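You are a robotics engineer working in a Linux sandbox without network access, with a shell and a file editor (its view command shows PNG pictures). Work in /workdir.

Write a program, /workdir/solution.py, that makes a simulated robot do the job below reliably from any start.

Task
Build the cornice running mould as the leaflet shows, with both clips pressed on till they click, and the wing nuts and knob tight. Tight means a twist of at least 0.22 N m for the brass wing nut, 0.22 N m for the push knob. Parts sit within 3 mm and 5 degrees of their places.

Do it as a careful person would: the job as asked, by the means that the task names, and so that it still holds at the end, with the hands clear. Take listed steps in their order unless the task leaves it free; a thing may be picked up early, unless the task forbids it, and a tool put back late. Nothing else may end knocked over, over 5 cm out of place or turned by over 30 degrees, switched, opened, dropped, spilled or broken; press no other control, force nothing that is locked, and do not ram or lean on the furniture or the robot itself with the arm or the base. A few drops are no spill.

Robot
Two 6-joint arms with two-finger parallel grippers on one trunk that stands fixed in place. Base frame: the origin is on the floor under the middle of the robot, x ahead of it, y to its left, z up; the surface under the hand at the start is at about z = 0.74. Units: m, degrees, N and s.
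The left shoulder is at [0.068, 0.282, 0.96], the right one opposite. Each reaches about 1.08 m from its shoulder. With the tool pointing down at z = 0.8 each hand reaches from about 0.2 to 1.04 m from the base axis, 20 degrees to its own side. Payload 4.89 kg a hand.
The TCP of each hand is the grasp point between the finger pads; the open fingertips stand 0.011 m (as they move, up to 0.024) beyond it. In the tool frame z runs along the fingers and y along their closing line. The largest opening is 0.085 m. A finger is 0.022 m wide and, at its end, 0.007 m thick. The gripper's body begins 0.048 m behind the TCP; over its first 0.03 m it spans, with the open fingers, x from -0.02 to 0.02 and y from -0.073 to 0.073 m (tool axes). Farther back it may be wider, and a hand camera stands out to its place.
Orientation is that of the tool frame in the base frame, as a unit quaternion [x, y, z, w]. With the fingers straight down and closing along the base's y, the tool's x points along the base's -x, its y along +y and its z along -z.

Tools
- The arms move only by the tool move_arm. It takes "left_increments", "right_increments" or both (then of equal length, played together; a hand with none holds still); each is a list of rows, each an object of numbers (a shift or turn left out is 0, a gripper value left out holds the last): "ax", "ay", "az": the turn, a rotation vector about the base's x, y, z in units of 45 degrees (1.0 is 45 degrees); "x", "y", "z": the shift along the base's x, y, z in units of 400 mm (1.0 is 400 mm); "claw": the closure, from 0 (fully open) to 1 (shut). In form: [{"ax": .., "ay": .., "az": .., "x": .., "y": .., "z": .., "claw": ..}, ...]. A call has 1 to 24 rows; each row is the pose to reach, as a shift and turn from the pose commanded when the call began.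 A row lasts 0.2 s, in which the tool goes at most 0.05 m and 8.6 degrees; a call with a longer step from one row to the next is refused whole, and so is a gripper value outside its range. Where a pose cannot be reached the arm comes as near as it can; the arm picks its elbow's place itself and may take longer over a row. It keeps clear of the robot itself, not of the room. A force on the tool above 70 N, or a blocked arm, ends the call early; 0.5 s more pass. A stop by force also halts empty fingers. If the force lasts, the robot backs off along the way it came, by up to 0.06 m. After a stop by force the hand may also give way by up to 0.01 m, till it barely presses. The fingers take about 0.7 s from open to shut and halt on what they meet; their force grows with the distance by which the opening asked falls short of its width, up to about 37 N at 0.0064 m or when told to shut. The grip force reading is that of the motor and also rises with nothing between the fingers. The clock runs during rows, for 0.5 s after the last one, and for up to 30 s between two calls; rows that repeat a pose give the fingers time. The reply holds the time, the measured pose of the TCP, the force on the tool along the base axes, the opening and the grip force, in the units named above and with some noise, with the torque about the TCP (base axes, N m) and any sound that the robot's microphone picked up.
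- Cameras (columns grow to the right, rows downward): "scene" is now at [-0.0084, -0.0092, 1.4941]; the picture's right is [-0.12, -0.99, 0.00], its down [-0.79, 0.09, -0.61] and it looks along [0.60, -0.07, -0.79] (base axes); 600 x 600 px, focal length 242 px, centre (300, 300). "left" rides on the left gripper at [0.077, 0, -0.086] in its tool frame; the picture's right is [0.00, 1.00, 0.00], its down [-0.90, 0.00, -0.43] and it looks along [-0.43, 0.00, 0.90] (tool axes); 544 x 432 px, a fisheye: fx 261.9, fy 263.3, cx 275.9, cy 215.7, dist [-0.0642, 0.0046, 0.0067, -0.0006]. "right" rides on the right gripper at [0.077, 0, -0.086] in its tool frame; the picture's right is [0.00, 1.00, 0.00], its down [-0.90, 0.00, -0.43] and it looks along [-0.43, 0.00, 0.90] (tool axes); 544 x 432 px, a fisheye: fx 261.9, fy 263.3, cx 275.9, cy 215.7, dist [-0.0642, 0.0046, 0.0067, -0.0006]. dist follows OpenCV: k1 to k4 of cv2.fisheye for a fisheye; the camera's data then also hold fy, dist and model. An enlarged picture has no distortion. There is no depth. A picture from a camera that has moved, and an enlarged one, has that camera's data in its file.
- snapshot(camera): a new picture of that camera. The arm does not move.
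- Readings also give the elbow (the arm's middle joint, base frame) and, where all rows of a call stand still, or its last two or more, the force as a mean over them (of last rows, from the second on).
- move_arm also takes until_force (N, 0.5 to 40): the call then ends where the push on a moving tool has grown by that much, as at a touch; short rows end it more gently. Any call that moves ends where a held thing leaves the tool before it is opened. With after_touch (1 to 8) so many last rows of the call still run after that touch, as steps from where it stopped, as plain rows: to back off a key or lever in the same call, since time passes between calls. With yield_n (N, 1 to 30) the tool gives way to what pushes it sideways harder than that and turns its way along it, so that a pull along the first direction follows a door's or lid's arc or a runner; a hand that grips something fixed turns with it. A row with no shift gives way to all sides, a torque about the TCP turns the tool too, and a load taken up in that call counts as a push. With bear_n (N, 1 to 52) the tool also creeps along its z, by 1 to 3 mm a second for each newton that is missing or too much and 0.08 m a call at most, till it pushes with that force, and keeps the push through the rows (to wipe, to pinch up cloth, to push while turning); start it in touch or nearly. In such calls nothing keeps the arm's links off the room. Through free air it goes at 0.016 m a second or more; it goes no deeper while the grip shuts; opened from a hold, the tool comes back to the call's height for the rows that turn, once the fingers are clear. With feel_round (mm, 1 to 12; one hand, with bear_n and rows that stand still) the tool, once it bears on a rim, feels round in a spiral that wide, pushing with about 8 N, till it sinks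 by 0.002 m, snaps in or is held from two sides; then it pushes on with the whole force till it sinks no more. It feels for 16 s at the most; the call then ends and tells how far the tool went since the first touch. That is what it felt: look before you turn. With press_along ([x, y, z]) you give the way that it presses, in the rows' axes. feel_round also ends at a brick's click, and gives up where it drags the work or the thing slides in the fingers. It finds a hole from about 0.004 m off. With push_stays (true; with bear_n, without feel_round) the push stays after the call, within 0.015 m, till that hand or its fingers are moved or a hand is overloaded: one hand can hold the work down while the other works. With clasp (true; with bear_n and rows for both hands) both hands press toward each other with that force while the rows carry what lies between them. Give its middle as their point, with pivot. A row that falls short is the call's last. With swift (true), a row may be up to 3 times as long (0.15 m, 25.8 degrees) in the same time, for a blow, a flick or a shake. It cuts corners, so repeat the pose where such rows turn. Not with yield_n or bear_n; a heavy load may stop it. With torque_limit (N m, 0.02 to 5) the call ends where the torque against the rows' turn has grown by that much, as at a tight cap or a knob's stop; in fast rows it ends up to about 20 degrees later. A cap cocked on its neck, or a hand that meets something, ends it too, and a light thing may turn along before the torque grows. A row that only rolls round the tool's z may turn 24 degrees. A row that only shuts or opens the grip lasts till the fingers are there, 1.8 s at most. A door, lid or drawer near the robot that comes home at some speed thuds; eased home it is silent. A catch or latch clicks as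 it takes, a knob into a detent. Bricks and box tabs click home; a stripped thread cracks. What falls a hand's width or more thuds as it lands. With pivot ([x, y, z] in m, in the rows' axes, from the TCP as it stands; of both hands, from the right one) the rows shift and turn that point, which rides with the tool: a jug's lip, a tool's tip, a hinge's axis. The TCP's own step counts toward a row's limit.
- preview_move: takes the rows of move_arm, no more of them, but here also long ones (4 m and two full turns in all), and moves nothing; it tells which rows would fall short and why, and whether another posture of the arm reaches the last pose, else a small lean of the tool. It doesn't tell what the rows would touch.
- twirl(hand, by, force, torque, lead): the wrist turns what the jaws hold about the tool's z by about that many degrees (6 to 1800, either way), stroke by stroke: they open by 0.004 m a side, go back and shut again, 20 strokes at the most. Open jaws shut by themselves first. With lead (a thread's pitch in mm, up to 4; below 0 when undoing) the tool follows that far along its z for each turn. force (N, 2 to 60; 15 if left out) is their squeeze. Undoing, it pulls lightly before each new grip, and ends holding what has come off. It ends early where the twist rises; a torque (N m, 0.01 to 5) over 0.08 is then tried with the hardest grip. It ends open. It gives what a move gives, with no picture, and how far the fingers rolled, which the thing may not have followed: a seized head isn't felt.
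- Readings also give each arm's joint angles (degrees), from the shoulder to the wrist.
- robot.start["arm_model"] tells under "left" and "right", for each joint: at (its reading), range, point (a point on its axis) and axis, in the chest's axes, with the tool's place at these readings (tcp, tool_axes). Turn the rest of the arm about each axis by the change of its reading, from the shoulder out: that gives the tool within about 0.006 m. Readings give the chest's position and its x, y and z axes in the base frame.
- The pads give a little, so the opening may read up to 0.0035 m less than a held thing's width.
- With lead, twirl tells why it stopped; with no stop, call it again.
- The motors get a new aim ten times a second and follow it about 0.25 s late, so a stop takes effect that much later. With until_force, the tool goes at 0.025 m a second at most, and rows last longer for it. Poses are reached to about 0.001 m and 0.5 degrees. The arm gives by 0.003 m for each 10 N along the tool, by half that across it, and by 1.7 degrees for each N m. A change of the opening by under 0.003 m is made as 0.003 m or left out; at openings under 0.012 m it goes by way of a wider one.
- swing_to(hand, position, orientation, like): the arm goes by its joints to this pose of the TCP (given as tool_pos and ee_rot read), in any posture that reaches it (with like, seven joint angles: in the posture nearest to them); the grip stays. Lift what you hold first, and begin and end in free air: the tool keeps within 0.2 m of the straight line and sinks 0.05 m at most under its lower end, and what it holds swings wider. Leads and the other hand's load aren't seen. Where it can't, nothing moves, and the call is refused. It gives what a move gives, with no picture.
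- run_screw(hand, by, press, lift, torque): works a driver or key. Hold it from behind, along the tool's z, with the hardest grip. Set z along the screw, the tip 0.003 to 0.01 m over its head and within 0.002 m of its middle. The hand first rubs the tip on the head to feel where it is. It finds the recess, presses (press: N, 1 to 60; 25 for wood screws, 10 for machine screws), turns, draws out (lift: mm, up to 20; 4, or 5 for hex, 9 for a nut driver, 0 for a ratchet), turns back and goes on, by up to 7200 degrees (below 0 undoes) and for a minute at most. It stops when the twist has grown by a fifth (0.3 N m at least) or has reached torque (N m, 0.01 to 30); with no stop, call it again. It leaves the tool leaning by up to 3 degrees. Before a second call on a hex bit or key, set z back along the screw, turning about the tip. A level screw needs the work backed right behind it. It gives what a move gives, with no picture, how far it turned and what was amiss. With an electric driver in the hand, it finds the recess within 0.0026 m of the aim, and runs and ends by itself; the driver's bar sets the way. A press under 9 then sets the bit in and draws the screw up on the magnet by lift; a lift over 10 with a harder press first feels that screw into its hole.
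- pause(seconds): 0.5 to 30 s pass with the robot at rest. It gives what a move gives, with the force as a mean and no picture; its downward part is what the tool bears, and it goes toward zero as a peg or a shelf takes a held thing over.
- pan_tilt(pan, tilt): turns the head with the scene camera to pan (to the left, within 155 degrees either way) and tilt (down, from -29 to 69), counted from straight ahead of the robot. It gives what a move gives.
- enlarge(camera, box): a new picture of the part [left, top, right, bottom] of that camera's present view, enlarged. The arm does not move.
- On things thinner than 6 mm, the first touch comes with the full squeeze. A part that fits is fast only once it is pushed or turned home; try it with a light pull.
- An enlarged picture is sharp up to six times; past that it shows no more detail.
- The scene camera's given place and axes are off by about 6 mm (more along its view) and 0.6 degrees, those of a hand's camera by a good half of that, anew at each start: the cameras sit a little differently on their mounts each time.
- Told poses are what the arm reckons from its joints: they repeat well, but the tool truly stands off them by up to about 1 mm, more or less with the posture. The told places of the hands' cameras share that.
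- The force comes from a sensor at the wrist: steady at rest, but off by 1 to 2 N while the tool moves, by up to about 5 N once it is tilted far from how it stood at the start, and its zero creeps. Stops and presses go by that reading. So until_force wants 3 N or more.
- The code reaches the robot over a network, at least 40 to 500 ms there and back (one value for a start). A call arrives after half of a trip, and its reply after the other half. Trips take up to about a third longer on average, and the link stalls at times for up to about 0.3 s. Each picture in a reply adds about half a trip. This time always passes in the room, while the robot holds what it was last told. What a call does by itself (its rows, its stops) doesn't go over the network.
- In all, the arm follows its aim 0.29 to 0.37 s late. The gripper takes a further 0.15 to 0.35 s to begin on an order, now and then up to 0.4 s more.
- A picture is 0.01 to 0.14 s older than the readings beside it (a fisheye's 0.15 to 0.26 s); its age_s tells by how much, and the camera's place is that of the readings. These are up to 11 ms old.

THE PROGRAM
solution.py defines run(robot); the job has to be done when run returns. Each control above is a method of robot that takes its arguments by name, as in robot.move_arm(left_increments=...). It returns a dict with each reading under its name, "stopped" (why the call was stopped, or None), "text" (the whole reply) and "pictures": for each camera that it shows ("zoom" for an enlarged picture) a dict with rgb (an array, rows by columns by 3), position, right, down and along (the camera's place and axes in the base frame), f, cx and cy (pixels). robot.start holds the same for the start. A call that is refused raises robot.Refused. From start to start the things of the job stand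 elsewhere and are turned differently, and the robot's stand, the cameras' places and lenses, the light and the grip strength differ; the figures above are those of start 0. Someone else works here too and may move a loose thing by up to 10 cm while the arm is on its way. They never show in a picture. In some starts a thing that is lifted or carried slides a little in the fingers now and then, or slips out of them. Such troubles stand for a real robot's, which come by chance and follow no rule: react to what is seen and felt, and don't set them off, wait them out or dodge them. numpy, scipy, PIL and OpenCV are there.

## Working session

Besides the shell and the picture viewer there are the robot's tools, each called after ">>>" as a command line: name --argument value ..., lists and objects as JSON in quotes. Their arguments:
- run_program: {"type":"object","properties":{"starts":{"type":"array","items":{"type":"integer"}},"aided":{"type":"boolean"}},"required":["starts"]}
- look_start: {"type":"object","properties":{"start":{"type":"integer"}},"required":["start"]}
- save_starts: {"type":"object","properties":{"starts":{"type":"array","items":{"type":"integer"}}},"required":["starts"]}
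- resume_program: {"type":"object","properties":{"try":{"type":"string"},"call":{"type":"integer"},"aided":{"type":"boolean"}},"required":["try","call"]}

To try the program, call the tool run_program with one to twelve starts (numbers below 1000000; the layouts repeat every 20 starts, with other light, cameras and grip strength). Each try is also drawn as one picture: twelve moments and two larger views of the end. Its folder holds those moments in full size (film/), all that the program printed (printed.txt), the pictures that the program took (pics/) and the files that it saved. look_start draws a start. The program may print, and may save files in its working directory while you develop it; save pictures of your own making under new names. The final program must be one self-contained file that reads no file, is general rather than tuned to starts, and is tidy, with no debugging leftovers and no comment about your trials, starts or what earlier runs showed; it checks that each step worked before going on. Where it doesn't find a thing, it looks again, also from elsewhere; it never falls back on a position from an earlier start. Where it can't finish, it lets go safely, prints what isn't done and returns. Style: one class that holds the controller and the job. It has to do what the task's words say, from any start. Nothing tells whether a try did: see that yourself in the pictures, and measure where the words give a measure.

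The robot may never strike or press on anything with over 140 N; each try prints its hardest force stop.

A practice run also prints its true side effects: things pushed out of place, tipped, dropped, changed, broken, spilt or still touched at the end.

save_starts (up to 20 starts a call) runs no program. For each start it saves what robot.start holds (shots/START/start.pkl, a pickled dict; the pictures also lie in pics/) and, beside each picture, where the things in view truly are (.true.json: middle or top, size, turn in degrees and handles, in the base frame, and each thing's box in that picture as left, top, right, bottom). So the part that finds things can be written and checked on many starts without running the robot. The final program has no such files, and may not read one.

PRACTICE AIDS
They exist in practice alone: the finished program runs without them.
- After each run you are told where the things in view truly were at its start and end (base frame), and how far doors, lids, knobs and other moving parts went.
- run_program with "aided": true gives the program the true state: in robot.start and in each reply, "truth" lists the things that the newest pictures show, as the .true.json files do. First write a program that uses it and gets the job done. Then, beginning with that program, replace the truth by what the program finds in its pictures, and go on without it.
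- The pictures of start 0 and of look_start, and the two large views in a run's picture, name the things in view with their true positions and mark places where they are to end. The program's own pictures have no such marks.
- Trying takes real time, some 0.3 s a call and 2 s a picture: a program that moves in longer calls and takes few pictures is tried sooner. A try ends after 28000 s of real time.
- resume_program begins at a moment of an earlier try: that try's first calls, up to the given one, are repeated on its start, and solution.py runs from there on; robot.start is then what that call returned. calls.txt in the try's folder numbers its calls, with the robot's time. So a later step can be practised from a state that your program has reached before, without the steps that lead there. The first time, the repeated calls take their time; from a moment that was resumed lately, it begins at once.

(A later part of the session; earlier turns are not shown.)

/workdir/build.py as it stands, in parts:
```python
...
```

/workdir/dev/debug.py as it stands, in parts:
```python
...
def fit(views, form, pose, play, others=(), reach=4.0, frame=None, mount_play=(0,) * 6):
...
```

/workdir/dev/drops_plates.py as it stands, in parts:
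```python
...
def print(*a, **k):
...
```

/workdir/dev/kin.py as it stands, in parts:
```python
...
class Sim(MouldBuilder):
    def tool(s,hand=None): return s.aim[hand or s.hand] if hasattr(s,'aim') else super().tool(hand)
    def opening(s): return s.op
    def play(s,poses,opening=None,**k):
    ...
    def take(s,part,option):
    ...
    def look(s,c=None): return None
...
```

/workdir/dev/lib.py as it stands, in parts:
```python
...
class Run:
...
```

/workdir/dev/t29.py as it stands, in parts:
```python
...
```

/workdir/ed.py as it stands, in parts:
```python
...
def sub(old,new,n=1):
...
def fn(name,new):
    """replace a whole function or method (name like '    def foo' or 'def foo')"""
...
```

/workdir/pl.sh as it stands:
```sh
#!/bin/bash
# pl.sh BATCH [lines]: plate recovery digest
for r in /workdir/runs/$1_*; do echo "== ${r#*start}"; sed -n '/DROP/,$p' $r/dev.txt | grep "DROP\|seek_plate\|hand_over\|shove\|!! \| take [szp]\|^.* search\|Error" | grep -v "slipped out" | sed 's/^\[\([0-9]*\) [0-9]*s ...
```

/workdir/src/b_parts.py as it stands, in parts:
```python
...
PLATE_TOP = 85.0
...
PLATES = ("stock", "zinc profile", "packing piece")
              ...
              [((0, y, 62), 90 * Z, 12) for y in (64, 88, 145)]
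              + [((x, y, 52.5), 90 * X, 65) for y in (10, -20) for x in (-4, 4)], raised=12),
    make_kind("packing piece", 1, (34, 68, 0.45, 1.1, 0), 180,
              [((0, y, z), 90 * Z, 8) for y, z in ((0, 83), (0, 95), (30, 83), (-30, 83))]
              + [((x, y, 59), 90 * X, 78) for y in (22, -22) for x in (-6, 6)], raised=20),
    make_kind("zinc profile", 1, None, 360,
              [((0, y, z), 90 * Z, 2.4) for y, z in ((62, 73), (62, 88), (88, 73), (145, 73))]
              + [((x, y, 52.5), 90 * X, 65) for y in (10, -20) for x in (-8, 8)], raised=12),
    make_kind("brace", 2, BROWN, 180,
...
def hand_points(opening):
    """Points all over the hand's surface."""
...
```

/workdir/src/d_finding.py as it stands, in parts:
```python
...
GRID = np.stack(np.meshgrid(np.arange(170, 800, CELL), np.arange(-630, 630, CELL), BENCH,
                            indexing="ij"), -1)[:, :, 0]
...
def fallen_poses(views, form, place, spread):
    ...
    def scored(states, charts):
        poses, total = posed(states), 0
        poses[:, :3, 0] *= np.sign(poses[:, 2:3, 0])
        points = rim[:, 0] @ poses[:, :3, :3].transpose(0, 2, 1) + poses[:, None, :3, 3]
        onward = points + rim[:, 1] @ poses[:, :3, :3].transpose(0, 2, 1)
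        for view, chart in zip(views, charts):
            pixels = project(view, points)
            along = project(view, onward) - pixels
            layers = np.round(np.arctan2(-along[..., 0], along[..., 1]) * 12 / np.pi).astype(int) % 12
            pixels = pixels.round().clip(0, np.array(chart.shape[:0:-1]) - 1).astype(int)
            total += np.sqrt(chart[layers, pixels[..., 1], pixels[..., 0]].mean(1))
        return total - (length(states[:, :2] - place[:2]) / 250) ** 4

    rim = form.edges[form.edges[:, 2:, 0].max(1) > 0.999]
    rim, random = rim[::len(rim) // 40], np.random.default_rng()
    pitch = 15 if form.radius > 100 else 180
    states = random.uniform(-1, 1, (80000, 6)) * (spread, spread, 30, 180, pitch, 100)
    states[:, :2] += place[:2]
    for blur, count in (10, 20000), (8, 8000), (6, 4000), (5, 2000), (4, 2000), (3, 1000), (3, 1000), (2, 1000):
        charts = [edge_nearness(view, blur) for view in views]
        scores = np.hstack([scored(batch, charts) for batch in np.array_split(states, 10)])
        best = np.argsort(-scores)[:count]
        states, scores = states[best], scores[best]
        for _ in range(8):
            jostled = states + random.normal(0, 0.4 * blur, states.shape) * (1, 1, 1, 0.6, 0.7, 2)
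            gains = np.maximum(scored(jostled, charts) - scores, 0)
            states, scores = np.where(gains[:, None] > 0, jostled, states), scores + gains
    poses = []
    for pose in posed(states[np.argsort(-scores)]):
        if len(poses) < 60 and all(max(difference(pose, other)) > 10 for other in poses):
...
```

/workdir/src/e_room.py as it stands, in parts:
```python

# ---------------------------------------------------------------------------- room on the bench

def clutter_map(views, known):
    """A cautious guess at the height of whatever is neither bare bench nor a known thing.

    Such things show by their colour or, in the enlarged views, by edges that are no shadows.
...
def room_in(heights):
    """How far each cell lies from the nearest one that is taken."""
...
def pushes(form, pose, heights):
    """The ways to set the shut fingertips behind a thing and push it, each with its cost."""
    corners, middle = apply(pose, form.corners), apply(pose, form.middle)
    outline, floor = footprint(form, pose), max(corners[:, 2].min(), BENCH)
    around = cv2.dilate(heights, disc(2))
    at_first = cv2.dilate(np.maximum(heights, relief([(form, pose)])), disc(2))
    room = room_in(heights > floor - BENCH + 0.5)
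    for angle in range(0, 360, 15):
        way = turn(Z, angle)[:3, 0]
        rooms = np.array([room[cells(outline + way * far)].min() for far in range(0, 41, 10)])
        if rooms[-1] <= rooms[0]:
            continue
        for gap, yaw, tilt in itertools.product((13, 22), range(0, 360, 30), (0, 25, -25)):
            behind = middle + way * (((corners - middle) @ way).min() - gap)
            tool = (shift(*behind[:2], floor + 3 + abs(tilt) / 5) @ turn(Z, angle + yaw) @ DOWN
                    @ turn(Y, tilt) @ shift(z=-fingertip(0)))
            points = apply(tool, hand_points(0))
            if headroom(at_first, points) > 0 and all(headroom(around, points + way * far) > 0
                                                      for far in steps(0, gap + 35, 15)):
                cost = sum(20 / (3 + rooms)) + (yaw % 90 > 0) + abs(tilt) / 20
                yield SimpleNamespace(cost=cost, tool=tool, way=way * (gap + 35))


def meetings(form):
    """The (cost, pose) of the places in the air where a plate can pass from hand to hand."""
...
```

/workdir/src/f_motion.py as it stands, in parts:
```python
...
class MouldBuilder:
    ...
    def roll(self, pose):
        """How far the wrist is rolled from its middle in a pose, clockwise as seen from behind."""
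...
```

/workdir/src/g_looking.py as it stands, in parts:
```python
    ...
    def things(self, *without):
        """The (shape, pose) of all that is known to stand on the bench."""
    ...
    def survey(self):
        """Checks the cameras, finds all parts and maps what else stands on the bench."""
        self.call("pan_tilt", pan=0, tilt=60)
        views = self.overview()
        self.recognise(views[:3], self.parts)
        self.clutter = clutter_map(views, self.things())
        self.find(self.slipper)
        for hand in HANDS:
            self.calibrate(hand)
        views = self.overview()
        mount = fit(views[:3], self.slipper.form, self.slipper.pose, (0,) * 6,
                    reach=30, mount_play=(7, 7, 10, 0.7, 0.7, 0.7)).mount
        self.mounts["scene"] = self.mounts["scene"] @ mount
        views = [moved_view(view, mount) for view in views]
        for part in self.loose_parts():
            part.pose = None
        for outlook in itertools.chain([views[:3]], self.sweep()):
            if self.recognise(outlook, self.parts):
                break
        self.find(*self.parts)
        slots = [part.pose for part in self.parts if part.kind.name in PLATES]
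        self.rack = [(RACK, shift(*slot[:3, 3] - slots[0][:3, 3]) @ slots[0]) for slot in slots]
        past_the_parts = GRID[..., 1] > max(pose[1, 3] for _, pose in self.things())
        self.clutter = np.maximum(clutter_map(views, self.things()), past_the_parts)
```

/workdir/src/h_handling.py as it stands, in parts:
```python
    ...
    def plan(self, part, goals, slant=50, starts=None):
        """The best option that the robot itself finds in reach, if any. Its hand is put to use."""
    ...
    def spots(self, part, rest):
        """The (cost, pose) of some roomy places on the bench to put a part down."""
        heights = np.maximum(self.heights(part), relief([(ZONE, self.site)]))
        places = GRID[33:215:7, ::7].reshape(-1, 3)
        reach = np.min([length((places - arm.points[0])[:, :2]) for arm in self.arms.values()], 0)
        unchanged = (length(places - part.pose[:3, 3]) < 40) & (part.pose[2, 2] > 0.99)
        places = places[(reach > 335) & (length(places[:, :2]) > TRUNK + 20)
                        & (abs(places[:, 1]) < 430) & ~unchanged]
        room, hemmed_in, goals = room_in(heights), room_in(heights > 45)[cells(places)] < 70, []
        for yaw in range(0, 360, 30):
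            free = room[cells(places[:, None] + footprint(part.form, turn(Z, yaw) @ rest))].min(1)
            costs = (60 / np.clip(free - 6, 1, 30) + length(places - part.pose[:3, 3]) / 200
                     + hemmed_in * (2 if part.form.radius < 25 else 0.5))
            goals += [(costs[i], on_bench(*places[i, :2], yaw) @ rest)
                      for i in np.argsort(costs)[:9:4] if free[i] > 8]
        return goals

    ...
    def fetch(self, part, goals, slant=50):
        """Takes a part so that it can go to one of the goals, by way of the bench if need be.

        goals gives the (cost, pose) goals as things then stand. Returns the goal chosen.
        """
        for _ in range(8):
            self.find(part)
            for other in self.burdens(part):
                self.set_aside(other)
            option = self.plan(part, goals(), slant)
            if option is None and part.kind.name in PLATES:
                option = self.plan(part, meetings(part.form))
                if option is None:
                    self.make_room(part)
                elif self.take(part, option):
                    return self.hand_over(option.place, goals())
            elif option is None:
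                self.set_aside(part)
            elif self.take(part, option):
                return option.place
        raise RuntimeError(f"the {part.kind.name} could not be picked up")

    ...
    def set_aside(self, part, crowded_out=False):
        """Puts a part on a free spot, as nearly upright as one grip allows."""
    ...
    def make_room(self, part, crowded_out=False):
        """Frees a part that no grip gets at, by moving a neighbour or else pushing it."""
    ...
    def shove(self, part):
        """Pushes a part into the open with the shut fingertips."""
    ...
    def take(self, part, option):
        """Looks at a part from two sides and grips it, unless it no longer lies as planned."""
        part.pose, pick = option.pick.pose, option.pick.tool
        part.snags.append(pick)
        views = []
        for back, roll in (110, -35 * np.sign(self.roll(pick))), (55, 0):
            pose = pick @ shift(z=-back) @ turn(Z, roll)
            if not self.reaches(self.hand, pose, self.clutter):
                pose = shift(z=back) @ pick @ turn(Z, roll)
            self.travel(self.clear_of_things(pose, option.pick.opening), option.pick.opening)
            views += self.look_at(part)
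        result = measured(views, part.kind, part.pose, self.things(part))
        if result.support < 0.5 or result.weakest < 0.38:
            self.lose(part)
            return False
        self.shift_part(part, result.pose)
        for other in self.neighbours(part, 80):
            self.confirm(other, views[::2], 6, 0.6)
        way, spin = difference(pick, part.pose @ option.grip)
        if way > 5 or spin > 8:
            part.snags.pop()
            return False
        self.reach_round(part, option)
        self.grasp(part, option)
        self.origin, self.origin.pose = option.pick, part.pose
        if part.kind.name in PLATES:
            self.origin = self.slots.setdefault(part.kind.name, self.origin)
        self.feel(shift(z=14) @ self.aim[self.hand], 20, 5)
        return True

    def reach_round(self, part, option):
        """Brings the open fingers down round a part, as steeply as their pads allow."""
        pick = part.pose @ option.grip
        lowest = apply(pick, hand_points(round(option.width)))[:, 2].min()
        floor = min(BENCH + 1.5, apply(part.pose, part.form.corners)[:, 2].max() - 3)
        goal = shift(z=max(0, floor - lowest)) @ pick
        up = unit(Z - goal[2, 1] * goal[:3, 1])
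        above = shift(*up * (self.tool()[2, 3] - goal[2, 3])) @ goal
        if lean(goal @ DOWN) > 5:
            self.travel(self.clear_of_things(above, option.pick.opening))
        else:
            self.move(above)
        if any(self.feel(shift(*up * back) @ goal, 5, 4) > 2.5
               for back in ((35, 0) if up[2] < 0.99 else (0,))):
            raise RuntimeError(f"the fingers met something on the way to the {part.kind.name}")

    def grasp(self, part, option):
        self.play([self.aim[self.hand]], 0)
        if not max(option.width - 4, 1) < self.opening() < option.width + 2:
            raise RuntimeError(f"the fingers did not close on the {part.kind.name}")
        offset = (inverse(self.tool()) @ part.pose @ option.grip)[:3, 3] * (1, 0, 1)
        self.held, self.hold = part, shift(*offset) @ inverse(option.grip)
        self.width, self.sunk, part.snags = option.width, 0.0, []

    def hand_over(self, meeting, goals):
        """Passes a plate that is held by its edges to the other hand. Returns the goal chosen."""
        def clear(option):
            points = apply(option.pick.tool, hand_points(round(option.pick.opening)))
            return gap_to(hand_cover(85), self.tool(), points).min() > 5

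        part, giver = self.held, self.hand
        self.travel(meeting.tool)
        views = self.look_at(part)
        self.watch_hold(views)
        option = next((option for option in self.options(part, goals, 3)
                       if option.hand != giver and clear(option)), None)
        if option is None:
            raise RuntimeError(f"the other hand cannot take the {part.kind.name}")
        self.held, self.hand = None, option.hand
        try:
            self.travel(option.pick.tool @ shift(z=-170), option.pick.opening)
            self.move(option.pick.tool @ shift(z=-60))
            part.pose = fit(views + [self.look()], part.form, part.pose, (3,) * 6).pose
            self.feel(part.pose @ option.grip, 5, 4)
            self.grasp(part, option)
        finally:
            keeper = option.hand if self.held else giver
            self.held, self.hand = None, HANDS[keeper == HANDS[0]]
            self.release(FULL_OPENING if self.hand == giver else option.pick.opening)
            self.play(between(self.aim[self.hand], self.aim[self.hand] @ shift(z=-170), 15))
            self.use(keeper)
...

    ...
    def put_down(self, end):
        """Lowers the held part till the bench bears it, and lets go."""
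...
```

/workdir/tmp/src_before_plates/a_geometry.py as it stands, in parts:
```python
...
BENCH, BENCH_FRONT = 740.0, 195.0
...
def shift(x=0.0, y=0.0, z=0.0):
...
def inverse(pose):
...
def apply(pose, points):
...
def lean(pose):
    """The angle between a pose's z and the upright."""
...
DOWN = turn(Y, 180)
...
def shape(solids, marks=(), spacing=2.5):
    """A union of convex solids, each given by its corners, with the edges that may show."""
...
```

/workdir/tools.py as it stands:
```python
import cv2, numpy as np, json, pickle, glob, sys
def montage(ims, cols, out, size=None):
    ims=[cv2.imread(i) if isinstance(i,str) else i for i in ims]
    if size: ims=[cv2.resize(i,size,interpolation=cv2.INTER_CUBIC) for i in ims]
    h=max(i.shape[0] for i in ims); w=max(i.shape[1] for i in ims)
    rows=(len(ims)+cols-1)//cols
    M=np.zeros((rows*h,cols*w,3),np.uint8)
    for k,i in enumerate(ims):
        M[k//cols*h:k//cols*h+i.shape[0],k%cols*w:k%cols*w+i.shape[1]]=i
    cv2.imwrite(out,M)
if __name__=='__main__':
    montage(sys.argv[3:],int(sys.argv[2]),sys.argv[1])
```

```bash
cd /workdir && sed -n '340p;387p' runs/030_start34/dev.txt | cut -c1-330; grep -h -A1 "fit#.* hand_over" runs/030_*/dev.txt | grep -v "^--" | cut -c1-150 | head -20
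```

```text
[345 667s]   move_arm {'until_force': 5} (446.3,28.4,284.7 y76.8 l44.6) F[-2.6, -1.0, -1.2] M[0.23, -0.29, -0.27] o29.5 stopped in row 12 (right hand): the force on the tool changed by as much as was asked (hand on the other arm); the commanded pose now lies on the row' 
[389 757s]   move_arm {'until_force': 5} (447.3,27.9,284.8 y-72.4 l45.6) F[-3.9, -2.4, -1.0] M[0.26, -0.34, -0.34] o30.1 stopped in row 12 (right hand): the force on the tool changed by as much as was asked (hand on the other arm); the commanded pose now lies on the row' 
[189 381s]    fit#91 hand_over stock s0.72/0.65 n437 d[ 0.5 -0.9 -0.8] r[ 0.1  0.3 -0.2]
[194 395s]  hand_over right
[239 472s]    fit#122 hand_over stock s0.79/0.75 n381 d[-0.1 -0.4 -0.8] r[0.8 0.1 0.2]
[244 487s]  hand_over right
[344 663s]    fit#229 hand_over packing piece s0.87/0.86 n425 d[-0.3  0.8 -0. ] r[-0.2  0.3 -0.1]
[345 667s]   move_arm {'until_force': 5} (446.3,28.4,284.7 y76.8 l44.6) F[-2.6, -1.0, -1.2] M[0.23, -0.29, -0.27] o29.5 stopped in row 12 (right hand)
[388 753s]    fit#264 hand_over packing piece s0.87/0.84 n363 d[-0.   0.  -0.1] r[-0.  -0.   0.3]
[389 757s]   move_arm {'until_force': 5} (447.3,27.9,284.8 y-72.4 l45.6) F[-3.9, -2.4, -1.0] M[0.26, -0.34, -0.34] o30.1 stopped in row 12 (right hand
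```

```bash
cd /workdir && cat > tmp/t.py <<'E'
exec(open('/workdir/dev/lib.py').read())
R=Run('030_start34')
for k,p in (229,(446.3,28.4,284.7)),(264,(447.3,27.9,284.8)):
    f=R.fit(k); print(apply(inverse(f.pose),np.array(p)+(0,0,740)))
E
python3 tmp/t.py; sed -n 385,390p runs/030_start34/dev.txt | cut -c1-420; sed -n 346,354p runs/030_start34/calls.txt; grep -n "def call" -A14 dev/debug.py | cut -c1-220
```

```text
[  0.8   -2.46 132.48]
[ -0.13  -4.41 133.23]
[385 746s]    fit#263 watch_hold packing piece s0.84/0.82 n226 d[-0.   0.4  0.9] r[-0.  -0.8  0. ]
[388 753s]    fit#264 hand_over packing piece s0.87/0.84 n363 d[-0.   0.  -0.1] r[-0.  -0.   0.3]
[389 757s]   move_arm {'until_force': 5} (447.3,27.9,284.8 y-72.4 l45.6) F[-3.9, -2.4, -1.0] M[0.26, -0.34, -0.34] o30.1 stopped in row 12 (right hand): the force on the tool changed by as much as was asked (hand on the other arm); the commanded pose now lies on the row' 
[393 767s] !! hand_over the fingers did not close on the packing piece o78.1
[393 767s] Setback: the fingers did not close on the packing piece.
[395 771s]    fit#265 watch_hold packing piece s0.84/0.84 n113 d[-0.1  0.1 -0.1] r[-0.   0.   0.1]
346 647.7 s move_arm
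347 649.8 s move_arm
348 651.2 s move_arm
349 656.4 s move_arm
350 656.6 s snapshot
351 657.0 s enlarge
352 661.1 s move_arm
353 663.3 s move_arm
354 663.5 s snapshot
29:    def call(s, control, **kw):
30-        s.ncall += 1
31-        r = super().call(control, **kw)
32-        extra = {k: v for k, v in r.items() if not k.startswith(('left_', 'right_', 'chest', 'head', 'stopped', 'left joints', 'right joints')) and k not in ('text', 'clock', 'pictures', 'truth', 'stops so far')}
33-        opts = {k: v for k, v in kw.items() if 'increments' not in k}
34-        if control == 'preview_move':
35-            if 'short' in r['text']: log('  preview', r['text'][:200])
36-        elif 'left_tool_pos' in r and (extra or r['stopped'] or control != 'move_arm' or set(opts) - {'until_force'}):
37-            h = s.hand
38-            log(f"  {control} {opts} {fmt(s.tool() @ DOWN)} F{r[h+'_wrist_force']} M{r[h+'_moment']} o{s.opening():.1f}", (r['stopped'] or '')[:150].replace('the force on the tool changed by as much as was asked; the 
39-        return r
40-    def view_of(s, picture, camera):
41-        v = super().view_of(picture, camera); v.id = len(s.views)
42-        s.views.append((dict(picture, rgb=cv2.imencode('.png', np.asarray(picture['rgb']))[1]), camera, s.tool() if camera == s.hand else None, s.opening(), v.pose, s.ncall))
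43-        return v
```

```bash
cd /workdir && cat > tmp/e.py <<'E'
from ed import *
sub("part.pose = fit(views + [self.look()], part.form, part.pose, (3,) * 6).pose",
    "part.pose = fit(views + [self.look()], part.form, option.pick.pose, (3,) * 6).pose")
sub("""        self.origin, self.origin.pose = option.pick, part.pose
        if part.kind.name in PLATES:
            self.origin = self.slots.setdefault(part.kind.name, self.origin)
""","")
fn("    def grasp", '''
    def grasp(self, part, option):
        """Shuts the fingers, and notes where the part can be put back: a plate into the rack."""
        self.play([self.aim[self.hand]], 0)
        if not max(option.width - 4, 1) < self.opening() < option.width + 2:
            raise RuntimeError(f"the fingers did not close on the {part.kind.name}")
        offset = (inverse(self.tool()) @ part.pose @ option.grip)[:3, 3] * (1, 0, 1)
        self.held, self.hold = part, shift(*offset) @ inverse(option.grip)
        self.width, self.sunk, part.snags = option.width, 0.0, []
        self.origin = SimpleNamespace(pose=part.pose, opening=option.pick.opening)
        if part.kind.name in PLATES:
            slot = self.slots.setdefault(part.kind.name, part.pose)
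            if lean(slot @ option.grip @ DOWN) < 50:
                self.origin.pose = min((slot @ spin for spin in part.kind.spins),
                                       key=lambda pose: abs(self.roll(pose @ option.grip)))
''')
sub("""        pick = part.pose @ option.grip
        lowest = apply(pick, hand_points(round(option.width)))[:, 2].min()
        floor = min(BENCH + 1.5, apply(part.pose, part.form.corners)[:, 2].max() - 3)
        goal = shift(z=max(0, floor - lowest)) @ pick
""","""        pick = part.pose @ option.grip
        lowest = apply(pick, hand_points(round(option.width)))[:, 2].min()
        thin_edges = part.kind.name == "zinc profile" and option.width > 20
        goal = pick @ shift(z=2.5) if thin_edges else shift(z=max(0, BENCH + 1.5 - lowest)) @ pick
""")
sub("""              + [((x, y, 52.5), 90 * X, 65) for y in (10, -20) for x in (-8, 8)], raised=12),""",
    """              + [((x, y, PLATE_TOP - width / 2), 90 * X, width) for x in (0, -8, 8)
                 for y, width in ((10, 65), (122, 62.8), (-20, 65))], raised=12),""")
sub("""for y in (10, -20) for x in (-4, 4)], raised=12),""",
    """for y in (10, -20) for x in (-4, 4)],
              props=[(Y, 90), (Y, -90)], raised=12),""")
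sub("""for y in (22, -22) for x in (-6, 6)], raised=20),""",
    """for y in (22, -22) for x in (-6, 6)],
              props=[(Y, 90)], raised=20),""")
sub("""    room = room_in(heights > floor - BENCH + 0.5)
""","""    off_the_bench = (heights == BRINK) | (GRID[..., 0] < BENCH_FRONT)
    room = room_in((heights > floor - BENCH + 0.5) | off_the_bench)
""")
sub("self.clutter = np.maximum(clutter_map(views, self.things()), past_the_parts)",
    "self.clutter = np.maximum(clutter_map(views, self.things()), BRINK * past_the_parts)")
sub("""# ---------------------------------------------------------------------------- room on the bench
""","""# ---------------------------------------------------------------------------- room on the bench

BRINK = np.float32(1)  # the height that marks where the bench may end

""")
sub("""        \"\"\"The (cost, pose) of some roomy places on the bench to put a part down.\"\"\"
""","""        \"\"\"The (cost, pose) of some roomy places to put a part down; for a plate, its slot.\"\"\"
        if part.kind.name in self.slots:
            return [(0, self.slots[part.kind.name] @ spin) for spin in part.kind.spins]
""")
sub("""            option = self.plan(part, goals(), slant)
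            if option is None and part.kind.name in PLATES:
                option = self.plan(part, meetings(part.form))
                if option is None:
                    self.make_room(part)
                elif self.take(part, option):
                    return self.hand_over(option.place, goals())
            elif option is None:
                self.set_aside(part)
            elif self.take(part, option):
                return option.place
""","""            direct = self.plan(part, goals(), slant)
            option = direct or self.plan(part, meetings(part.form) * (part.kind.name in PLATES))
            if option is None:
                self.set_aside(part)
            elif self.take(part, option):
                return option.place if direct else self.hand_over(option.place, goals())
""")
sub("""            if option is None:
                self.make_room(part, crowded_out)
            elif self.take(part, option):
                return self.put_down(option.place)
""","""            if option is None and part.kind.name in PLATES:
                return self.shove(part)
            if option is None:
                self.make_room(part, crowded_out)
            elif self.take(part, option):
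                return self.put_down(option.place)
""")
sub("""            layers = np.round(np.arctan2(-along[..., 0], along[..., 1]) * 12 / np.pi).astype(int) % 12
            pixels = pixels.round().clip(0, np.array(chart.shape[:0:-1]) - 1).astype(int)
            total += np.sqrt(chart[layers, pixels[..., 1], pixels[..., 0]].mean(1))
""","""            layers = np.round(np.arctan2(-along[..., 0], along[..., 1]) * 12 / np.pi).astype(int)
            pixels = pixels.round().clip(0, np.array(chart.shape[:0:-1]) - 1).astype(int)
            total += np.sqrt(chart[layers % 12, pixels[..., 1], pixels[..., 0]].mean(1))
""")
sub("""    for blur, count in (10, 20000), (8, 8000), (6, 4000), (5, 2000), (4, 2000), (3, 1000), (3, 1000), (2, 1000):
""","""    for blur, thousands in (10, 20), (8, 8), (6, 4), (5, 2), (4, 2), (3, 1), (3, 1), (2, 1):
""")
sub("best = np.argsort(-scores)[:count]","best = np.argsort(-scores)[:1000 * thousands]")
E
PYTHONPATH=. python3 tmp/e.py && awk 'length>100' src/*.py; cat dev/kin.py | head -50 | cut -c1-200
```

```text
"""kin.py FIRST COUNT: kinematic-only runs on reshuffled layouts"""
exec(open('/workdir/dev/lib.py').read())
cv2.setNumThreads(1)
import builtins
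OUT=[]
def print(*a): OUT.append(' '.join(map(str,a)))
def measured(views,kind,pose,others): return SimpleNamespace(pose=pose,support=1,weakest=1)
class Sim(MouldBuilder):
    def tool(s,hand=None): return s.aim[hand or s.hand] if hasattr(s,'aim') else super().tool(hand)
    def opening(s): return s.op
    def play(s,poses,opening=None,**k):
        for p in poses:
            w=apply(p,-WRIST*Z)[:2]; a=solve_arm(s.arms[s.hand],p,0)
            if a is None or (length(w)<TRUNK-14 and p is poses[-1]):
                who=[f.name for f in __import__('traceback').extract_stack()][-5:-1]
                m=f"UNREACH {s.seat.title} {s.hand} {who} {'end' if p is poses[-1] else 'mid'} {'joint' if a is None else 'trunk'}"
                if not any(o.startswith(m) for o in OUT): OUT.append(m+f" {p[:3,3].round()} l{lean(p@DOWN):.0f} {solve_arm(s.arms[s.hand],p,-40)}")
        s.aim[s.hand]=poses[-1]; s.n+=1
        if opening is not None: s.op=opening or s.expect
        if s.held: s.shift_part(s.held,s.tool()@s.hold)
        return False
    def take(s,part,option):
        s.expect=option.width; s.takes+=1; s.worst=max(s.worst,option.cost)
        try: return super().take(part,option)
        finally: s.expect=0
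    def check_grip(s): pass
    def look(s,c=None): return None
    def look_at(s,p): return []
    def confirm(s,*a): return True
    def watch_hold(s,v): pass
    def watch_mould(s,v): return ['slipper','stock']
    def passable(s,g): return True
    def tamp(s,p,f): super().tamp(p,f); return 0
    def lose(s,p): OUT.append('LOSE '+p.kind.name)
    def search(s,p): raise RuntimeError('search')
    def tighten(s,part):
        s.expect=16; s.regrip(part); s.wind(part,steps(0,STROKE-s.roll(s.tool()),12)); s.release(56); part.pose=s.seat_pose(part.seat)
bases=sorted(glob.glob('/workdir/runs/02[68]_start*'))
for seed in range(int(sys.argv[1]),int(sys.argv[1])+int(sys.argv[2])):
    rng=np.random.default_rng(seed); d=bases[seed%len(bases)]; R=SimpleNamespace(dir=d); m=builder(R,first_state(R))
    del m.use, m.passable; m.__class__=Sim; m.op=85; m.n=m.takes=m.expect=m.worst=0; m.robot.Refused=KeyError; m.survey=lambda:None
    yr=m.stock.pose[1,3]; loose=[p for p in m.parts if p.kind.name not in PLATES]
    for p in loose: p.pose=None
    for p in loose:
        room=room_in(m.heights())
        for k in range(9000):
            xs=(280,440) if p is m.slipper else (228,640); ys=(yr-300,yr-100) if p is m.slipper else (yr-630,yr-30)
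            P=on_bench(rng.uniform(*xs),rng.uniform(*ys),rng.uniform(0,360))@p.kind.rests[int('pillar' in p.kind.name and rng.random()<.25)]
            fp=footprint(p.form,P)
            if room[cells(fp)].min()>(20 if k<6000 else 8) and fp[:,0].min()>205: break
```

```bash
cd /workdir && cat > tmp/e.py <<'E'
from ed import *
sub("(122, 62.8)","(118, 62.8)")
sub("""            direct = self.plan(part, goals(), slant)
            option = direct or self.plan(part, meetings(part.form) * (part.kind.name in PLATES))
""","""            option = direct = self.plan(part, goals(), slant)
            if option is None and part.kind.name in PLATES:
                option = self.plan(part, meetings(part.form))
""")
E
PYTHONPATH=. python3 tmp/e.py && timeout 200 python3 dev/kin.py 0 4 | cut -c1-160 | head -20; timeout 350 python3 dev/t29.py 2>&1 | grep zinc | cut -c1-150; python3 build.py "stop=inner clip" extra=dev/drops_plates.py
```

```text
0 start41 takes 17 worst 11.3 10s 
1 start42 takes 17 worst 8.8 9s 
2 start44 takes 17 worst 9.5 11s 
3 start46 takes 17 worst 6.8 11s 
zinc profile -90 90 left 7.4 w 62.8 lean 0 [ 503.  260. 1161.] [(4.9, 62, 18), (5.2, 62, 20), (5.5, 88, 1), (5.9, 145, 0)]
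zinc profile -90 -90 right 7.8 w 62.8 lean 0 [ 503. -260. 1161.] [(4.7, 62, 18), (5.0, 62, 20), (5.4, 88, 1), (5.8, 145, 0)]
zinc profile -60 90 right 8.5 w 65 lean 0 [ 535. -261. 1160.] [(5.6, 62, 43), (5.7, 62, 43), (5.9, 62, 44), (5.9, 62, 44)]
zinc profile -120 -90 right 8.5 w 62.8 lean 15 [ 569. -257. 1157.] [(4.7, 62, 23), (5.0, 62, 24), (5.4, 88, 1), (5.8, 145, -2)]
zinc profile 0 90 right 7.5 w 65 lean 0 [ 535. -261. 1160.] [(5.6, 62, 43), (5.7, 62, 43), (5.9, 62, 44), (5.9, 62, 44)]
zinc profile 170 90 right 9.3 w 62.8 lean 15 [ 331. -257. 1157.] [(5.6, 62, 23), (5.7, 62, 23), (5.9, 62, 24), (5.9, 62, 24)]
zinc profile 90 90 right 6.3 w 65 lean 0 [ 505. -261. 1160.] [(5.6, 62, 14), (5.7, 62, 14), (5.9, 62, 16), (5.9, 62, 16)]
```

>>> run_program --starts '[34,31,32,33,35,36]' --aided true

```text
start 34: the program ran to its end; ended at 783 s after 412 calls; force stops 0; side effects: none; picture: runs/031_start34/film.png
truly, at the start (base frame, m): mould slipper middle [0.355, 0.06, 0.8], turned -90.0 degrees; cheek block middle [0.25, 0.071, 0.76], turned 48.0 degrees; cheek block middle [0.334, -0.267, 0.76], turned 133.0 degrees; mould stock middle [0.435, 0.26, 0.811], turned -90.0 degrees; zinc cornice profile middle [0.435, 0.32, 0.794], turned -90.0 degrees; packing piece middle [0.37, 0.38, 0.805], turned -90.0 degrees; red pillar middle [0.448, -0.016, 0.772], turned 1.0 degrees; brace middle [0.474, -0.151, 0.745], turned -94.0 degrees; green pillar middle [0.431, -0.069, 0.761], turned 122.0 degrees; brace middle [0.552, -0.258, 0.745], turned 77.0 degrees; saddle clip middle [0.439, 0.066, 0.751], turned -128.0 degrees; saddle clip middle [0.606, 0.124, 0.751], turned 90.0 degrees; brass wing nut middle [0.278, -0.153, 0.75],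 turned 23.0 degrees; brass wing nut middle [0.6, -0.11, 0.75], turned -128.0 degrees; push knob middle [0.589, -0.014, 0.763], turned 159.0 degrees; running mould leaflet middle [0.75, 0.046, 0.873], turned -90.0 degrees
truly, at the end (base frame, m): mould slipper middle [0.356, 0.06, 0.8], turned -90.0 degrees; cheek block middle [0.355, 0.082, 0.78], turned 90.0 degrees; cheek block middle [0.355, 0.027, 0.78], turned 90.0 degrees; mould stock middle [0.421, 0.061, 0.799], turned -90.0 degrees; zinc cornice profile middle [0.42, 0.054, 0.782], turned -90.0 degrees; packing piece middle [0.356, 0.047, 0.793], turned 90.0 degrees; red pillar middle [0.474, -0.294, 0.772], turned -39.0 degrees; brace middle [0.586, -0.42, 0.745], turned -90.0 degrees; green pillar middle [0.546, -0.097, 0.777], turned -127.0 degrees; brace middle [0.552, -0.258, 0.745], turned 77.0 degrees; saddle clip middle [0.558, 0.182, 0.751], turned -180.0 degrees; saddle clip middle [0.606, 0.124, 0.751], turned 90.0 degrees; brass wing nut middle [0.278, -0.153, 0.75], turned 23.0 degrees; brass wing nut middle [0.6, -0.11, 0.75], turned -128.0 degrees; push knob middle [0.589, -0.014, 0.763], turned 159.0 degrees; running mould leaflet middle [0.752, 0.045, 0.873], turned -91.0 degrees
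JUDGE inner clip [-123.7  133.   -70.8] y-90 t0; outer clip [-65.7  82.  -70.8] y0 t0

start 31: the program ran to its end; ended at 710 s after 423 calls; force stops 0; side effects: none; picture: runs/031_start31/film.png
truly, at the start (base frame, m): mould slipper middle [0.441, 0.099, 0.8], turned -174.0 degrees; cheek block middle [0.266, -0.345, 0.76], turned -122.0 degrees; cheek block middle [0.263, -0.139, 0.76], turned -175.0 degrees; mould stock middle [0.435, 0.26, 0.811], turned -90.0 degrees; zinc cornice profile middle [0.435, 0.32, 0.794], turned -90.0 degrees; packing piece middle [0.37, 0.38, 0.805], turned -90.0 degrees; red pillar middle [0.435, 0.001, 0.751], turned -94.0 degrees; brace middle [0.574, -0.172, 0.745], turned -79.0 degrees; green pillar middle [0.341, -0.314, 0.777], turned 43.0 degrees; brace middle [0.484, -0.092, 0.745], turned -98.0 degrees; saddle clip middle [0.36, -0.056, 0.751], turned -33.0 degrees; saddle clip middle [0.3, 0.209, 0.751], turned 67.0 degrees; brass wing nut middle [0.337, 0.003, 0.75], turned 72.0 degrees; brass wing nut middle [0.469, -0.218, 0.75], turned -17.0 degrees; push knob middle [0.527, -0.322, 0.763], turned -95.0 degrees; running mould leaflet middle [0.753, 0.156, 0.873], turned -96.0 degrees
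truly, at the end (base frame, m): mould slipper middle [0.415, 0.045, 0.8], turned -60.0 degrees; cheek block middle [0.431, 0.017, 0.78], turned -60.0 degrees; cheek block middle [0.404, 0.064, 0.78], turned 120.0 degrees; mould stock middle [0.471, 0.078, 0.799], turned -60.0 degrees; zinc cornice profile middle [0.475, 0.07, 0.782], turned -60.0 degrees; packing piece middle [0.422, 0.034, 0.793], turned -60.0 degrees; red pillar middle [0.278, 0.001, 0.772], turned 143.0 degrees; brace middle [0.574, -0.172, 0.745], turned -79.0 degrees; green pillar middle [0.341, -0.314, 0.777], turned 43.0 degrees; brace middle [0.319, -0.182, 0.745], turned -90.0 degrees; saddle clip middle [0.36, -0.056, 0.751], turned -33.0 degrees; saddle clip middle [0.3, 0.209, 0.751], turned 67.0 degrees; brass wing nut middle [0.337, 0.003, 0.75], turned 72.0 degrees; brass wing nut middle [0.469, -0.218, 0.75], turned -17.0 degrees; push knob middle [0.527, -0.322, 0.763], turned -95.0 degrees; running mould leaflet middle [0.753, 0.156, 0.873], turned -96.0 degrees
JUDGE inner clip [  58.3 -167.1  -70.8] y27 t0; outer clip [  58.3 -266.1  -70.8] y27 t0

start 32: the program ran to its end; ended at 1127 s after 405 calls; force stops 0; side effects: none; picture: runs/031_start32/film.png
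truly, at the start (base frame, m): mould slipper middle [0.318, 0.017, 0.8], turned 69.0 degrees; cheek block middle [0.317, -0.194, 0.76], turned -62.0 degrees; cheek block middle [0.547, 0.026, 0.76], turned -34.0 degrees; mould stock middle [0.435, 0.21, 0.811], turned -90.0 degrees; zinc cornice profile middle [0.435, 0.27, 0.794], turned -90.0 degrees; packing piece middle [0.37, 0.33, 0.805], turned -90.0 degrees; red pillar middle [0.606, -0.268, 0.772], turned 125.0 degrees; brace middle [0.478, -0.296, 0.745], turned 80.0 degrees; green pillar middle [0.514, -0.151, 0.777], turned -139.0 degrees; brace middle [0.58, -0.131, 0.745], turned -103.0 degrees; saddle clip middle [0.476, 0.087, 0.751], turned 50.0 degrees; saddle clip middle [0.476, -0.074, 0.751], turned 127.0 degrees; brass wing nut middle [0.236, -0.185, 0.75], turned -134.0 degrees; brass wing nut middle [0.315, -0.299, 0.75], turned -160.0 degrees; push knob middle [0.619, -0.337, 0.763], turned 78.0 degrees; carton leaflet middle [0.769, -0.625, 0.873], turned -90.0 degrees
truly, at the end (base frame, m): mould slipper middle [0.28, 0.011, 0.8], turned -86.0 degrees; cheek block middle [0.278, 0.033, 0.78], turned -86.0 degrees; cheek block middle [0.282, -0.021, 0.78], turned -86.0 degrees; mould stock middle [0.345, 0.016, 0.799], turned -86.0 degrees; zinc cornice profile middle [0.41, 0.132, 0.789], turned -88.0 degrees; packing piece middle [0.37, 0.33, 0.805], turned -90.0 degrees; red pillar middle [0.606, -0.268, 0.772], turned 125.0 degrees; brace middle [0.478, -0.296, 0.745], turned 80.0 degrees; green pillar middle [0.514, -0.151, 0.777], turned -139.0 degrees; brace middle [0.58, -0.131, 0.745], turned -103.0 degrees; saddle clip middle [0.476, 0.087, 0.751], turned 50.0 degrees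; saddle clip middle [0.476, -0.074, 0.751], turned 127.0 degrees; brass wing nut middle [0.236, -0.185, 0.75], turned -134.0 degrees; brass wing nut middle [0.315, -0.299, 0.75], turned -160.0 degrees; push knob middle [0.619, -0.337, 0.763], turned 78.0 degrees; running mould leaflet middle [0.756, -0.001, 0.873], turned -92.0 degrees
Not done: zinc profile, packing piece, inner clip, outer clip, red pillar, green pillar, red side's brace, green side's brace, red side's wing nut, green side's wing nut, knob
JUDGE zinc profile [-119.4   73.1    6.5] y-2 t3; packing piece [-325.1  112.    12. ] y-4 t0

start 33: the program ran to its end; ended at 1161 s after 453 calls; force stops 0; side effects: none; picture: runs/031_start33/film.png
truly, at the start (base frame, m): mould slipper middle [0.467, 0.16, 0.8], turned -1.0 degrees; cheek block middle [0.407, 0.059, 0.76], turned 132.0 degrees; cheek block middle [0.497, 0.003, 0.76], turned -38.0 degrees; mould stock middle [0.435, 0.31, 0.811], turned -90.0 degrees; zinc cornice profile middle [0.435, 0.37, 0.794], turned -90.0 degrees; packing piece middle [0.37, 0.43, 0.805], turned -90.0 degrees; red pillar middle [0.387, 0.232, 0.772], turned 177.0 degrees; brace middle [0.282, 0.137, 0.745], turned 92.0 degrees; green pillar middle [0.51, 0.07, 0.777], turned -88.0 degrees; brace middle [0.541, -0.209, 0.745], turned 118.0 degrees; saddle clip middle [0.337, 0.022, 0.751], turned 93.0 degrees; saddle clip middle [0.522, 0.24, 0.751], turned -149.0 degrees; brass wing nut middle [0.287, -0.1, 0.75], turned 95.0 degrees; brass wing nut middle [0.357, -0.191, 0.75], turned 70.0 degrees; push knob middle [0.287, -0.28, 0.763], turned 23.0 degrees; running mould leaflet middle [0.749, 0.061, 0.873], turned -93.0 degrees
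truly, at the end (base frame, m): mould slipper middle [0.474, 0.15, 0.8], turned -180.0 degrees; cheek block middle [0.441, 0.15, 0.78], turned 180.0 degrees; cheek block middle [0.496, 0.15, 0.78], turned 0.0 degrees; mould stock middle [0.474, 0.085, 0.799], turned 180.0 degrees; zinc cornice profile middle [0.442, 0.248, 0.748], turned 85.0 degrees; packing piece middle [0.37, 0.43, 0.805], turned -90.0 degrees; red pillar middle [0.278, -0.014, 0.772], turned -128.0 degrees; brace middle [0.282, 0.137, 0.745], turned 92.0 degrees; green pillar middle [0.571, -0.07, 0.777], turned -99.0 degrees; brace middle [0.541, -0.209, 0.745], turned 118.0 degrees; saddle clip middle [0.368, 0.054, 0.751], turned 108.0 degrees; saddle clip middle [0.478, 0.272, 0.751], turned -47.0 degrees; brass wing nut middle [0.287, -0.1, 0.75], turned 95.0 degrees; brass wing nut middle [0.357, -0.191, 0.75], turned 70.0 degrees; push knob middle [0.287, -0.28, 0.763], turned 23.0 degrees; running mould leaflet middle [0.749, 0.061, 0.873], turned -93.0 degrees
Not done: zinc profile, packing piece, inner clip, outer clip, red pillar, green pillar, red side's brace, green side's brace, red side's wing nut, green side's wing nut, knob
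JUDGE zinc profile [  24.2 -163.   -34.5] y-95 t99; packing piece [  90.8 -280.    12. ] y-90 t0

start 35: the program ran to its end; ended at 667 s after 412 calls; force stops 0; side effects: none; picture: runs/031_start35/film.png
truly, at the start (base frame, m): mould slipper middle [0.358, 0.06, 0.8], turned -91.0 degrees; cheek block middle [0.462, 0.066, 0.76], turned -133.0 degrees; cheek block middle [0.27, -0.064, 0.76], turned -29.0 degrees; mould stock middle [0.435, 0.26, 0.811], turned -90.0 degrees; zinc cornice profile middle [0.435, 0.32, 0.794], turned -90.0 degrees; packing piece middle [0.37, 0.38, 0.805], turned -90.0 degrees; red pillar middle [0.429, 0.167, 0.772], turned -168.0 degrees; brace middle [0.476, -0.133, 0.745], turned -91.0 degrees; green pillar middle [0.591, -0.012, 0.777], turned -167.0 degrees; brace middle [0.527, 0.012, 0.745], turned 92.0 degrees; saddle clip middle [0.271, 0.138, 0.751], turned 134.0 degrees; saddle clip middle [0.483, 0.171, 0.751], turned 158.0 degrees; brass wing nut middle [0.499, -0.268, 0.75], turned 12.0 degrees; brass wing nut middle [0.468, -0.326, 0.75], turned 109.0 degrees; push knob middle [0.308, -0.206, 0.763], turned -62.0 degrees; running mould leaflet middle [0.736, 0.101, 0.873], turned -90.0 degrees
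truly, at the end (base frame, m): mould slipper middle [0.279, 0.046, 0.8], turned -90.0 degrees; cheek block middle [0.279, 0.068, 0.78], turned -90.0 degrees; cheek block middle [0.279, 0.013, 0.78], turned -90.0 degrees; mould stock middle [0.343, 0.046, 0.799], turned -90.0 degrees; zinc cornice profile middle [0.343, 0.039, 0.782], turned -90.0 degrees; packing piece middle [0.279, 0.033, 0.793], turned -90.0 degrees; red pillar middle [0.584, 0.071, 0.772], turned -68.0 degrees; brace middle [0.476, -0.133, 0.745], turned -91.0 degrees; green pillar middle [0.591, -0.012, 0.777], turned -167.0 degrees; brace middle [0.527, 0.012, 0.745], turned 92.0 degrees; saddle clip middle [0.545, 0.146, 0.751], turned 177.0 degrees; saddle clip middle [0.572, -0.125, 0.751], turned -149.0 degrees; brass wing nut middle [0.499, -0.268, 0.75], turned 12.0 degrees; brass wing nut middle [0.468, -0.326, 0.75], turned 109.0 degrees; push knob middle [0.308, -0.206, 0.763], turned -62.0 degrees; carton leaflet middle [0.769, -0.575, 0.873], turned -90.0 degrees
JUDGE inner clip [-101.7  197.   -70.8] y87 t0; outer clip [-101.7   98.   -70.8] y87 t0

start 36: the program ran to its end; ended at 563 s after 326 calls; force stops 0; side effects: none; picture: runs/031_start36/film.png
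truly, at the start (base frame, m): mould slipper middle [0.306, 0.058, 0.8], turned 78.0 degrees; cheek block middle [0.597, -0.125, 0.76], turned -175.0 degrees; cheek block middle [0.33, -0.243, 0.76], turned 138.0 degrees; mould stock middle [0.435, 0.26, 0.811], turned -90.0 degrees; zinc cornice profile middle [0.435, 0.32, 0.794], turned -90.0 degrees; packing piece middle [0.37, 0.38, 0.805], turned -90.0 degrees; red pillar middle [0.524, 0.051, 0.782], turned -121.0 degrees; brace middle [0.491, 0.044, 0.745], turned -168.0 degrees; green pillar middle [0.234, -0.281, 0.777], turned 64.0 degrees; brace middle [0.539, -0.135, 0.745], turned -95.0 degrees; saddle clip middle [0.533, 0.131, 0.751], turned -3.0 degrees; saddle clip middle [0.423, 0.137, 0.751], turned 56.0 degrees; brass wing nut middle [0.425, -0.074, 0.75], turned 39.0 degrees; brass wing nut middle [0.475, -0.262, 0.75], turned -44.0 degrees; push knob middle [0.292, -0.367, 0.763], turned 62.0 degrees; running mould leaflet middle [0.745, 0.117, 0.873], turned -88.0 degrees
truly, at the end (base frame, m): mould slipper middle [0.355, -0.061, 0.8], turned -180.0 degrees; cheek block middle [0.322, -0.061, 0.78], turned 180.0 degrees; cheek block middle [0.377, -0.061, 0.78], turned -179.0 degrees; mould stock middle [0.356, -0.126, 0.799], turned -179.0 degrees; zinc cornice profile middle [0.348, -0.125, 0.782], turned -180.0 degrees; packing piece middle [0.342, -0.061, 0.793], turned -180.0 degrees; red pillar middle [0.524, 0.051, 0.782], turned -121.0 degrees; brace middle [0.491, 0.044, 0.745], turned -168.0 degrees; green pillar middle [0.234, -0.281, 0.777], turned 64.0 degrees; brace middle [0.539, -0.135, 0.745], turned -95.0 degrees; saddle clip middle [0.533, 0.131, 0.751], turned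 -3.0 degrees; saddle clip middle [0.423, 0.137, 0.751], turned 56.0 degrees; brass wing nut middle [0.571, -0.267, 0.75], turned 0.0 degrees; brass wing nut middle [0.475, -0.262, 0.75], turned -44.0 degrees; push knob middle [0.292, -0.367, 0.763], turned 62.0 degrees; carton leaflet middle [0.769, -0.575, 0.873], turned -90.0 degrees
JUDGE inner clip [ -69.7 -267.   -70.8] y56 t0; outer clip [ -69.7 -366.   -70.8] y56 t0
```

```bash
cd /workdir && ./pl.sh 031 11
```

```text
== 31
204 DROP stock 6 14 (393.1,195.5,108.5 y-80.4 l0.3)
215 seek_plate stock (419.8,218.9,20.1 y-148.0 l84.3) [457.4 139.2 761.4][([0.457, 0.14, 0.76], 85)]
227 take stock True o64.9
233 fit#102 hand_over stock s0.78/0.74 n354 d[ 0.1 -1.1 -0.4] r[ 0.7 -0.1 -0.1]
238 hand_over right
266 take zinc True o2.3
267 DROP zinc 5 15 (396.1,261.0,71.3 y-82.8 l0.3)
278 seek_plate zinc (387.5,263.3,20.3 y-89.7 l20.9) [455.3 250.3 795.9][([0.454, 0.254, 0.798], 25)]
286 take zinc False o24.4
294 take zinc False o24.4
308 take zinc True o2.3
== 32
154 DROP stock 4 12 (365.4,183.3,71.6 y-89.8 l0.2)
165 seek_plate stock (355.3,168.9,28.0 y109.5 l102.4) [438.4 142.3 756.4][([0.438, 0.142, 0.756], 103)]
178 take stock True o65.3
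184 fit#83 hand_over stock s0.74/0.58 n396 d[0. 0.4 1.1] r[ 0.6 -0.4 -0. ]
189 hand_over right
217 take zinc True o2.4
218 DROP zinc 8 15 (351.2,129.6,71.5 y-87.8 l0.3)
229 seek_plate zinc (278.9,-1.4,1.6 y-86.0 l11.9) [343.4 11.9 782.8][([0.41, 0.132, 0.789], 3)]
229 shove zinc
235 seek_plate zinc (280.9,4.2,-1.5 y-85.6 l9.4) [344. 16.1 782.3][([0.41, 0.132, 0.789], 3)]
235 shove zinc
== 33
251 DROP zinc 6 19 (402.0,336.0,70.7 y-112.5 l0.3)
262 seek_plate zinc (381.3,295.5,16.5 y86.4 l99.5) [442.4 248. 749.2][([0.442, 0.248, 0.748], 99)]
286 search red pillar (380.4,199.1,0.0 y1.3 l0.0)
304 shove clip
313 search clip (478.6,271.4,-0.4 y132.0 l0.0)
313 shove clip
321 search clip (478.3,271.6,0.0 y-47.8 l0.0)
321 shove clip
329 search clip (478.4,271.7,0.0 y132.0 l0.0)
329 shove clip
337 search clip (478.5,271.5,0.0 y131.8 l0.0)
== 34
196 DROP stock 10 14 (372.8,129.2,79.0 y-89.7 l0.2)
207 seek_plate stock None [([0.428, 0.129, 0.806], 3)]
222 search stock (362.4,130.8,12.0 y-90.6 l0.0)
234 take stock True o12.1
264 take zinc True o2.5
265 DROP zinc 5 16 (383.8,267.8,71.1 y-90.2 l0.2)
276 seek_plate zinc (377.9,269.2,43.0 y-90.3 l9.5) [449.1 268.8 814.2][([0.448, 0.268, 0.814], 10)]
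288 take zinc True o2.5
324 take packing True o8.1
325 DROP packing 8 19 (410.0,246.6,71.4 y-90.6 l0.1)
336 seek_plate packing (418.9,248.2,64.0 y88.4 l90.0) [471.9 246.7 804. ][([0.472, 0.246, 0.804], 90)]
== 35
166 DROP stock 6 16 (357.9,190.7,93.3 y-90.1 l0.2)
177 seek_plate stock (394.8,222.0,26.0 y-106.9 l90.0) [429.6 141. 766. ][([0.429, 0.142, 0.768], 90)]
201 search red pillar (418.3,82.5,12.0 y-36.8 l90.0)
229 take stock False o85.1
235 seek_plate stock (361.1,128.3,10.0 y140.6 l90.5) [447.1 147. 752.8][([0.448, 0.147, 0.752], 90)]
266 take stock True o64.8
273 fit#162 hand_over stock s0.77/0.72 n324 d[ 0.2 -0.8 0. ] r[ 0.5 0.4 -0.1]
279 hand_over right
312 take zinc True o2.2
345 take packing True o8.1
346 DROP packing 4 19 (378.9,351.9,71.0 y90.1 l0.1)
== 36
157 DROP stock 4 22 (379.1,240.7,70.8 y-97.7 l0.3)
168 seek_plate stock (374.2,227.6,-5.8 y-89.6 l2.1) [436.9 228.3 796. ][([0.437, 0.228, 0.796], 2)]
180 take stock True o11.9
207 take zinc True o2.4
208 DROP zinc 13 24 (410.5,109.5,99.4 y-145.3 l0.1)
219 seek_plate zinc (406.4,116.0,-5.7 y-145.4 l2.0) [442.5 63.8 779.1][([0.442, 0.063, 0.779], 2)]
231 take zinc True o2.4
264 take packing True o8.0
265 DROP packing 5 22 (394.4,335.7,71.2 y-102.7 l0.4)
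276 seek_plate packing (387.5,323.8,43.3 y90.0 l66.1) [402. 370.1 804.8][([0.402, 0.369, 0.804], 66)]
289 take packing True o8.0
```

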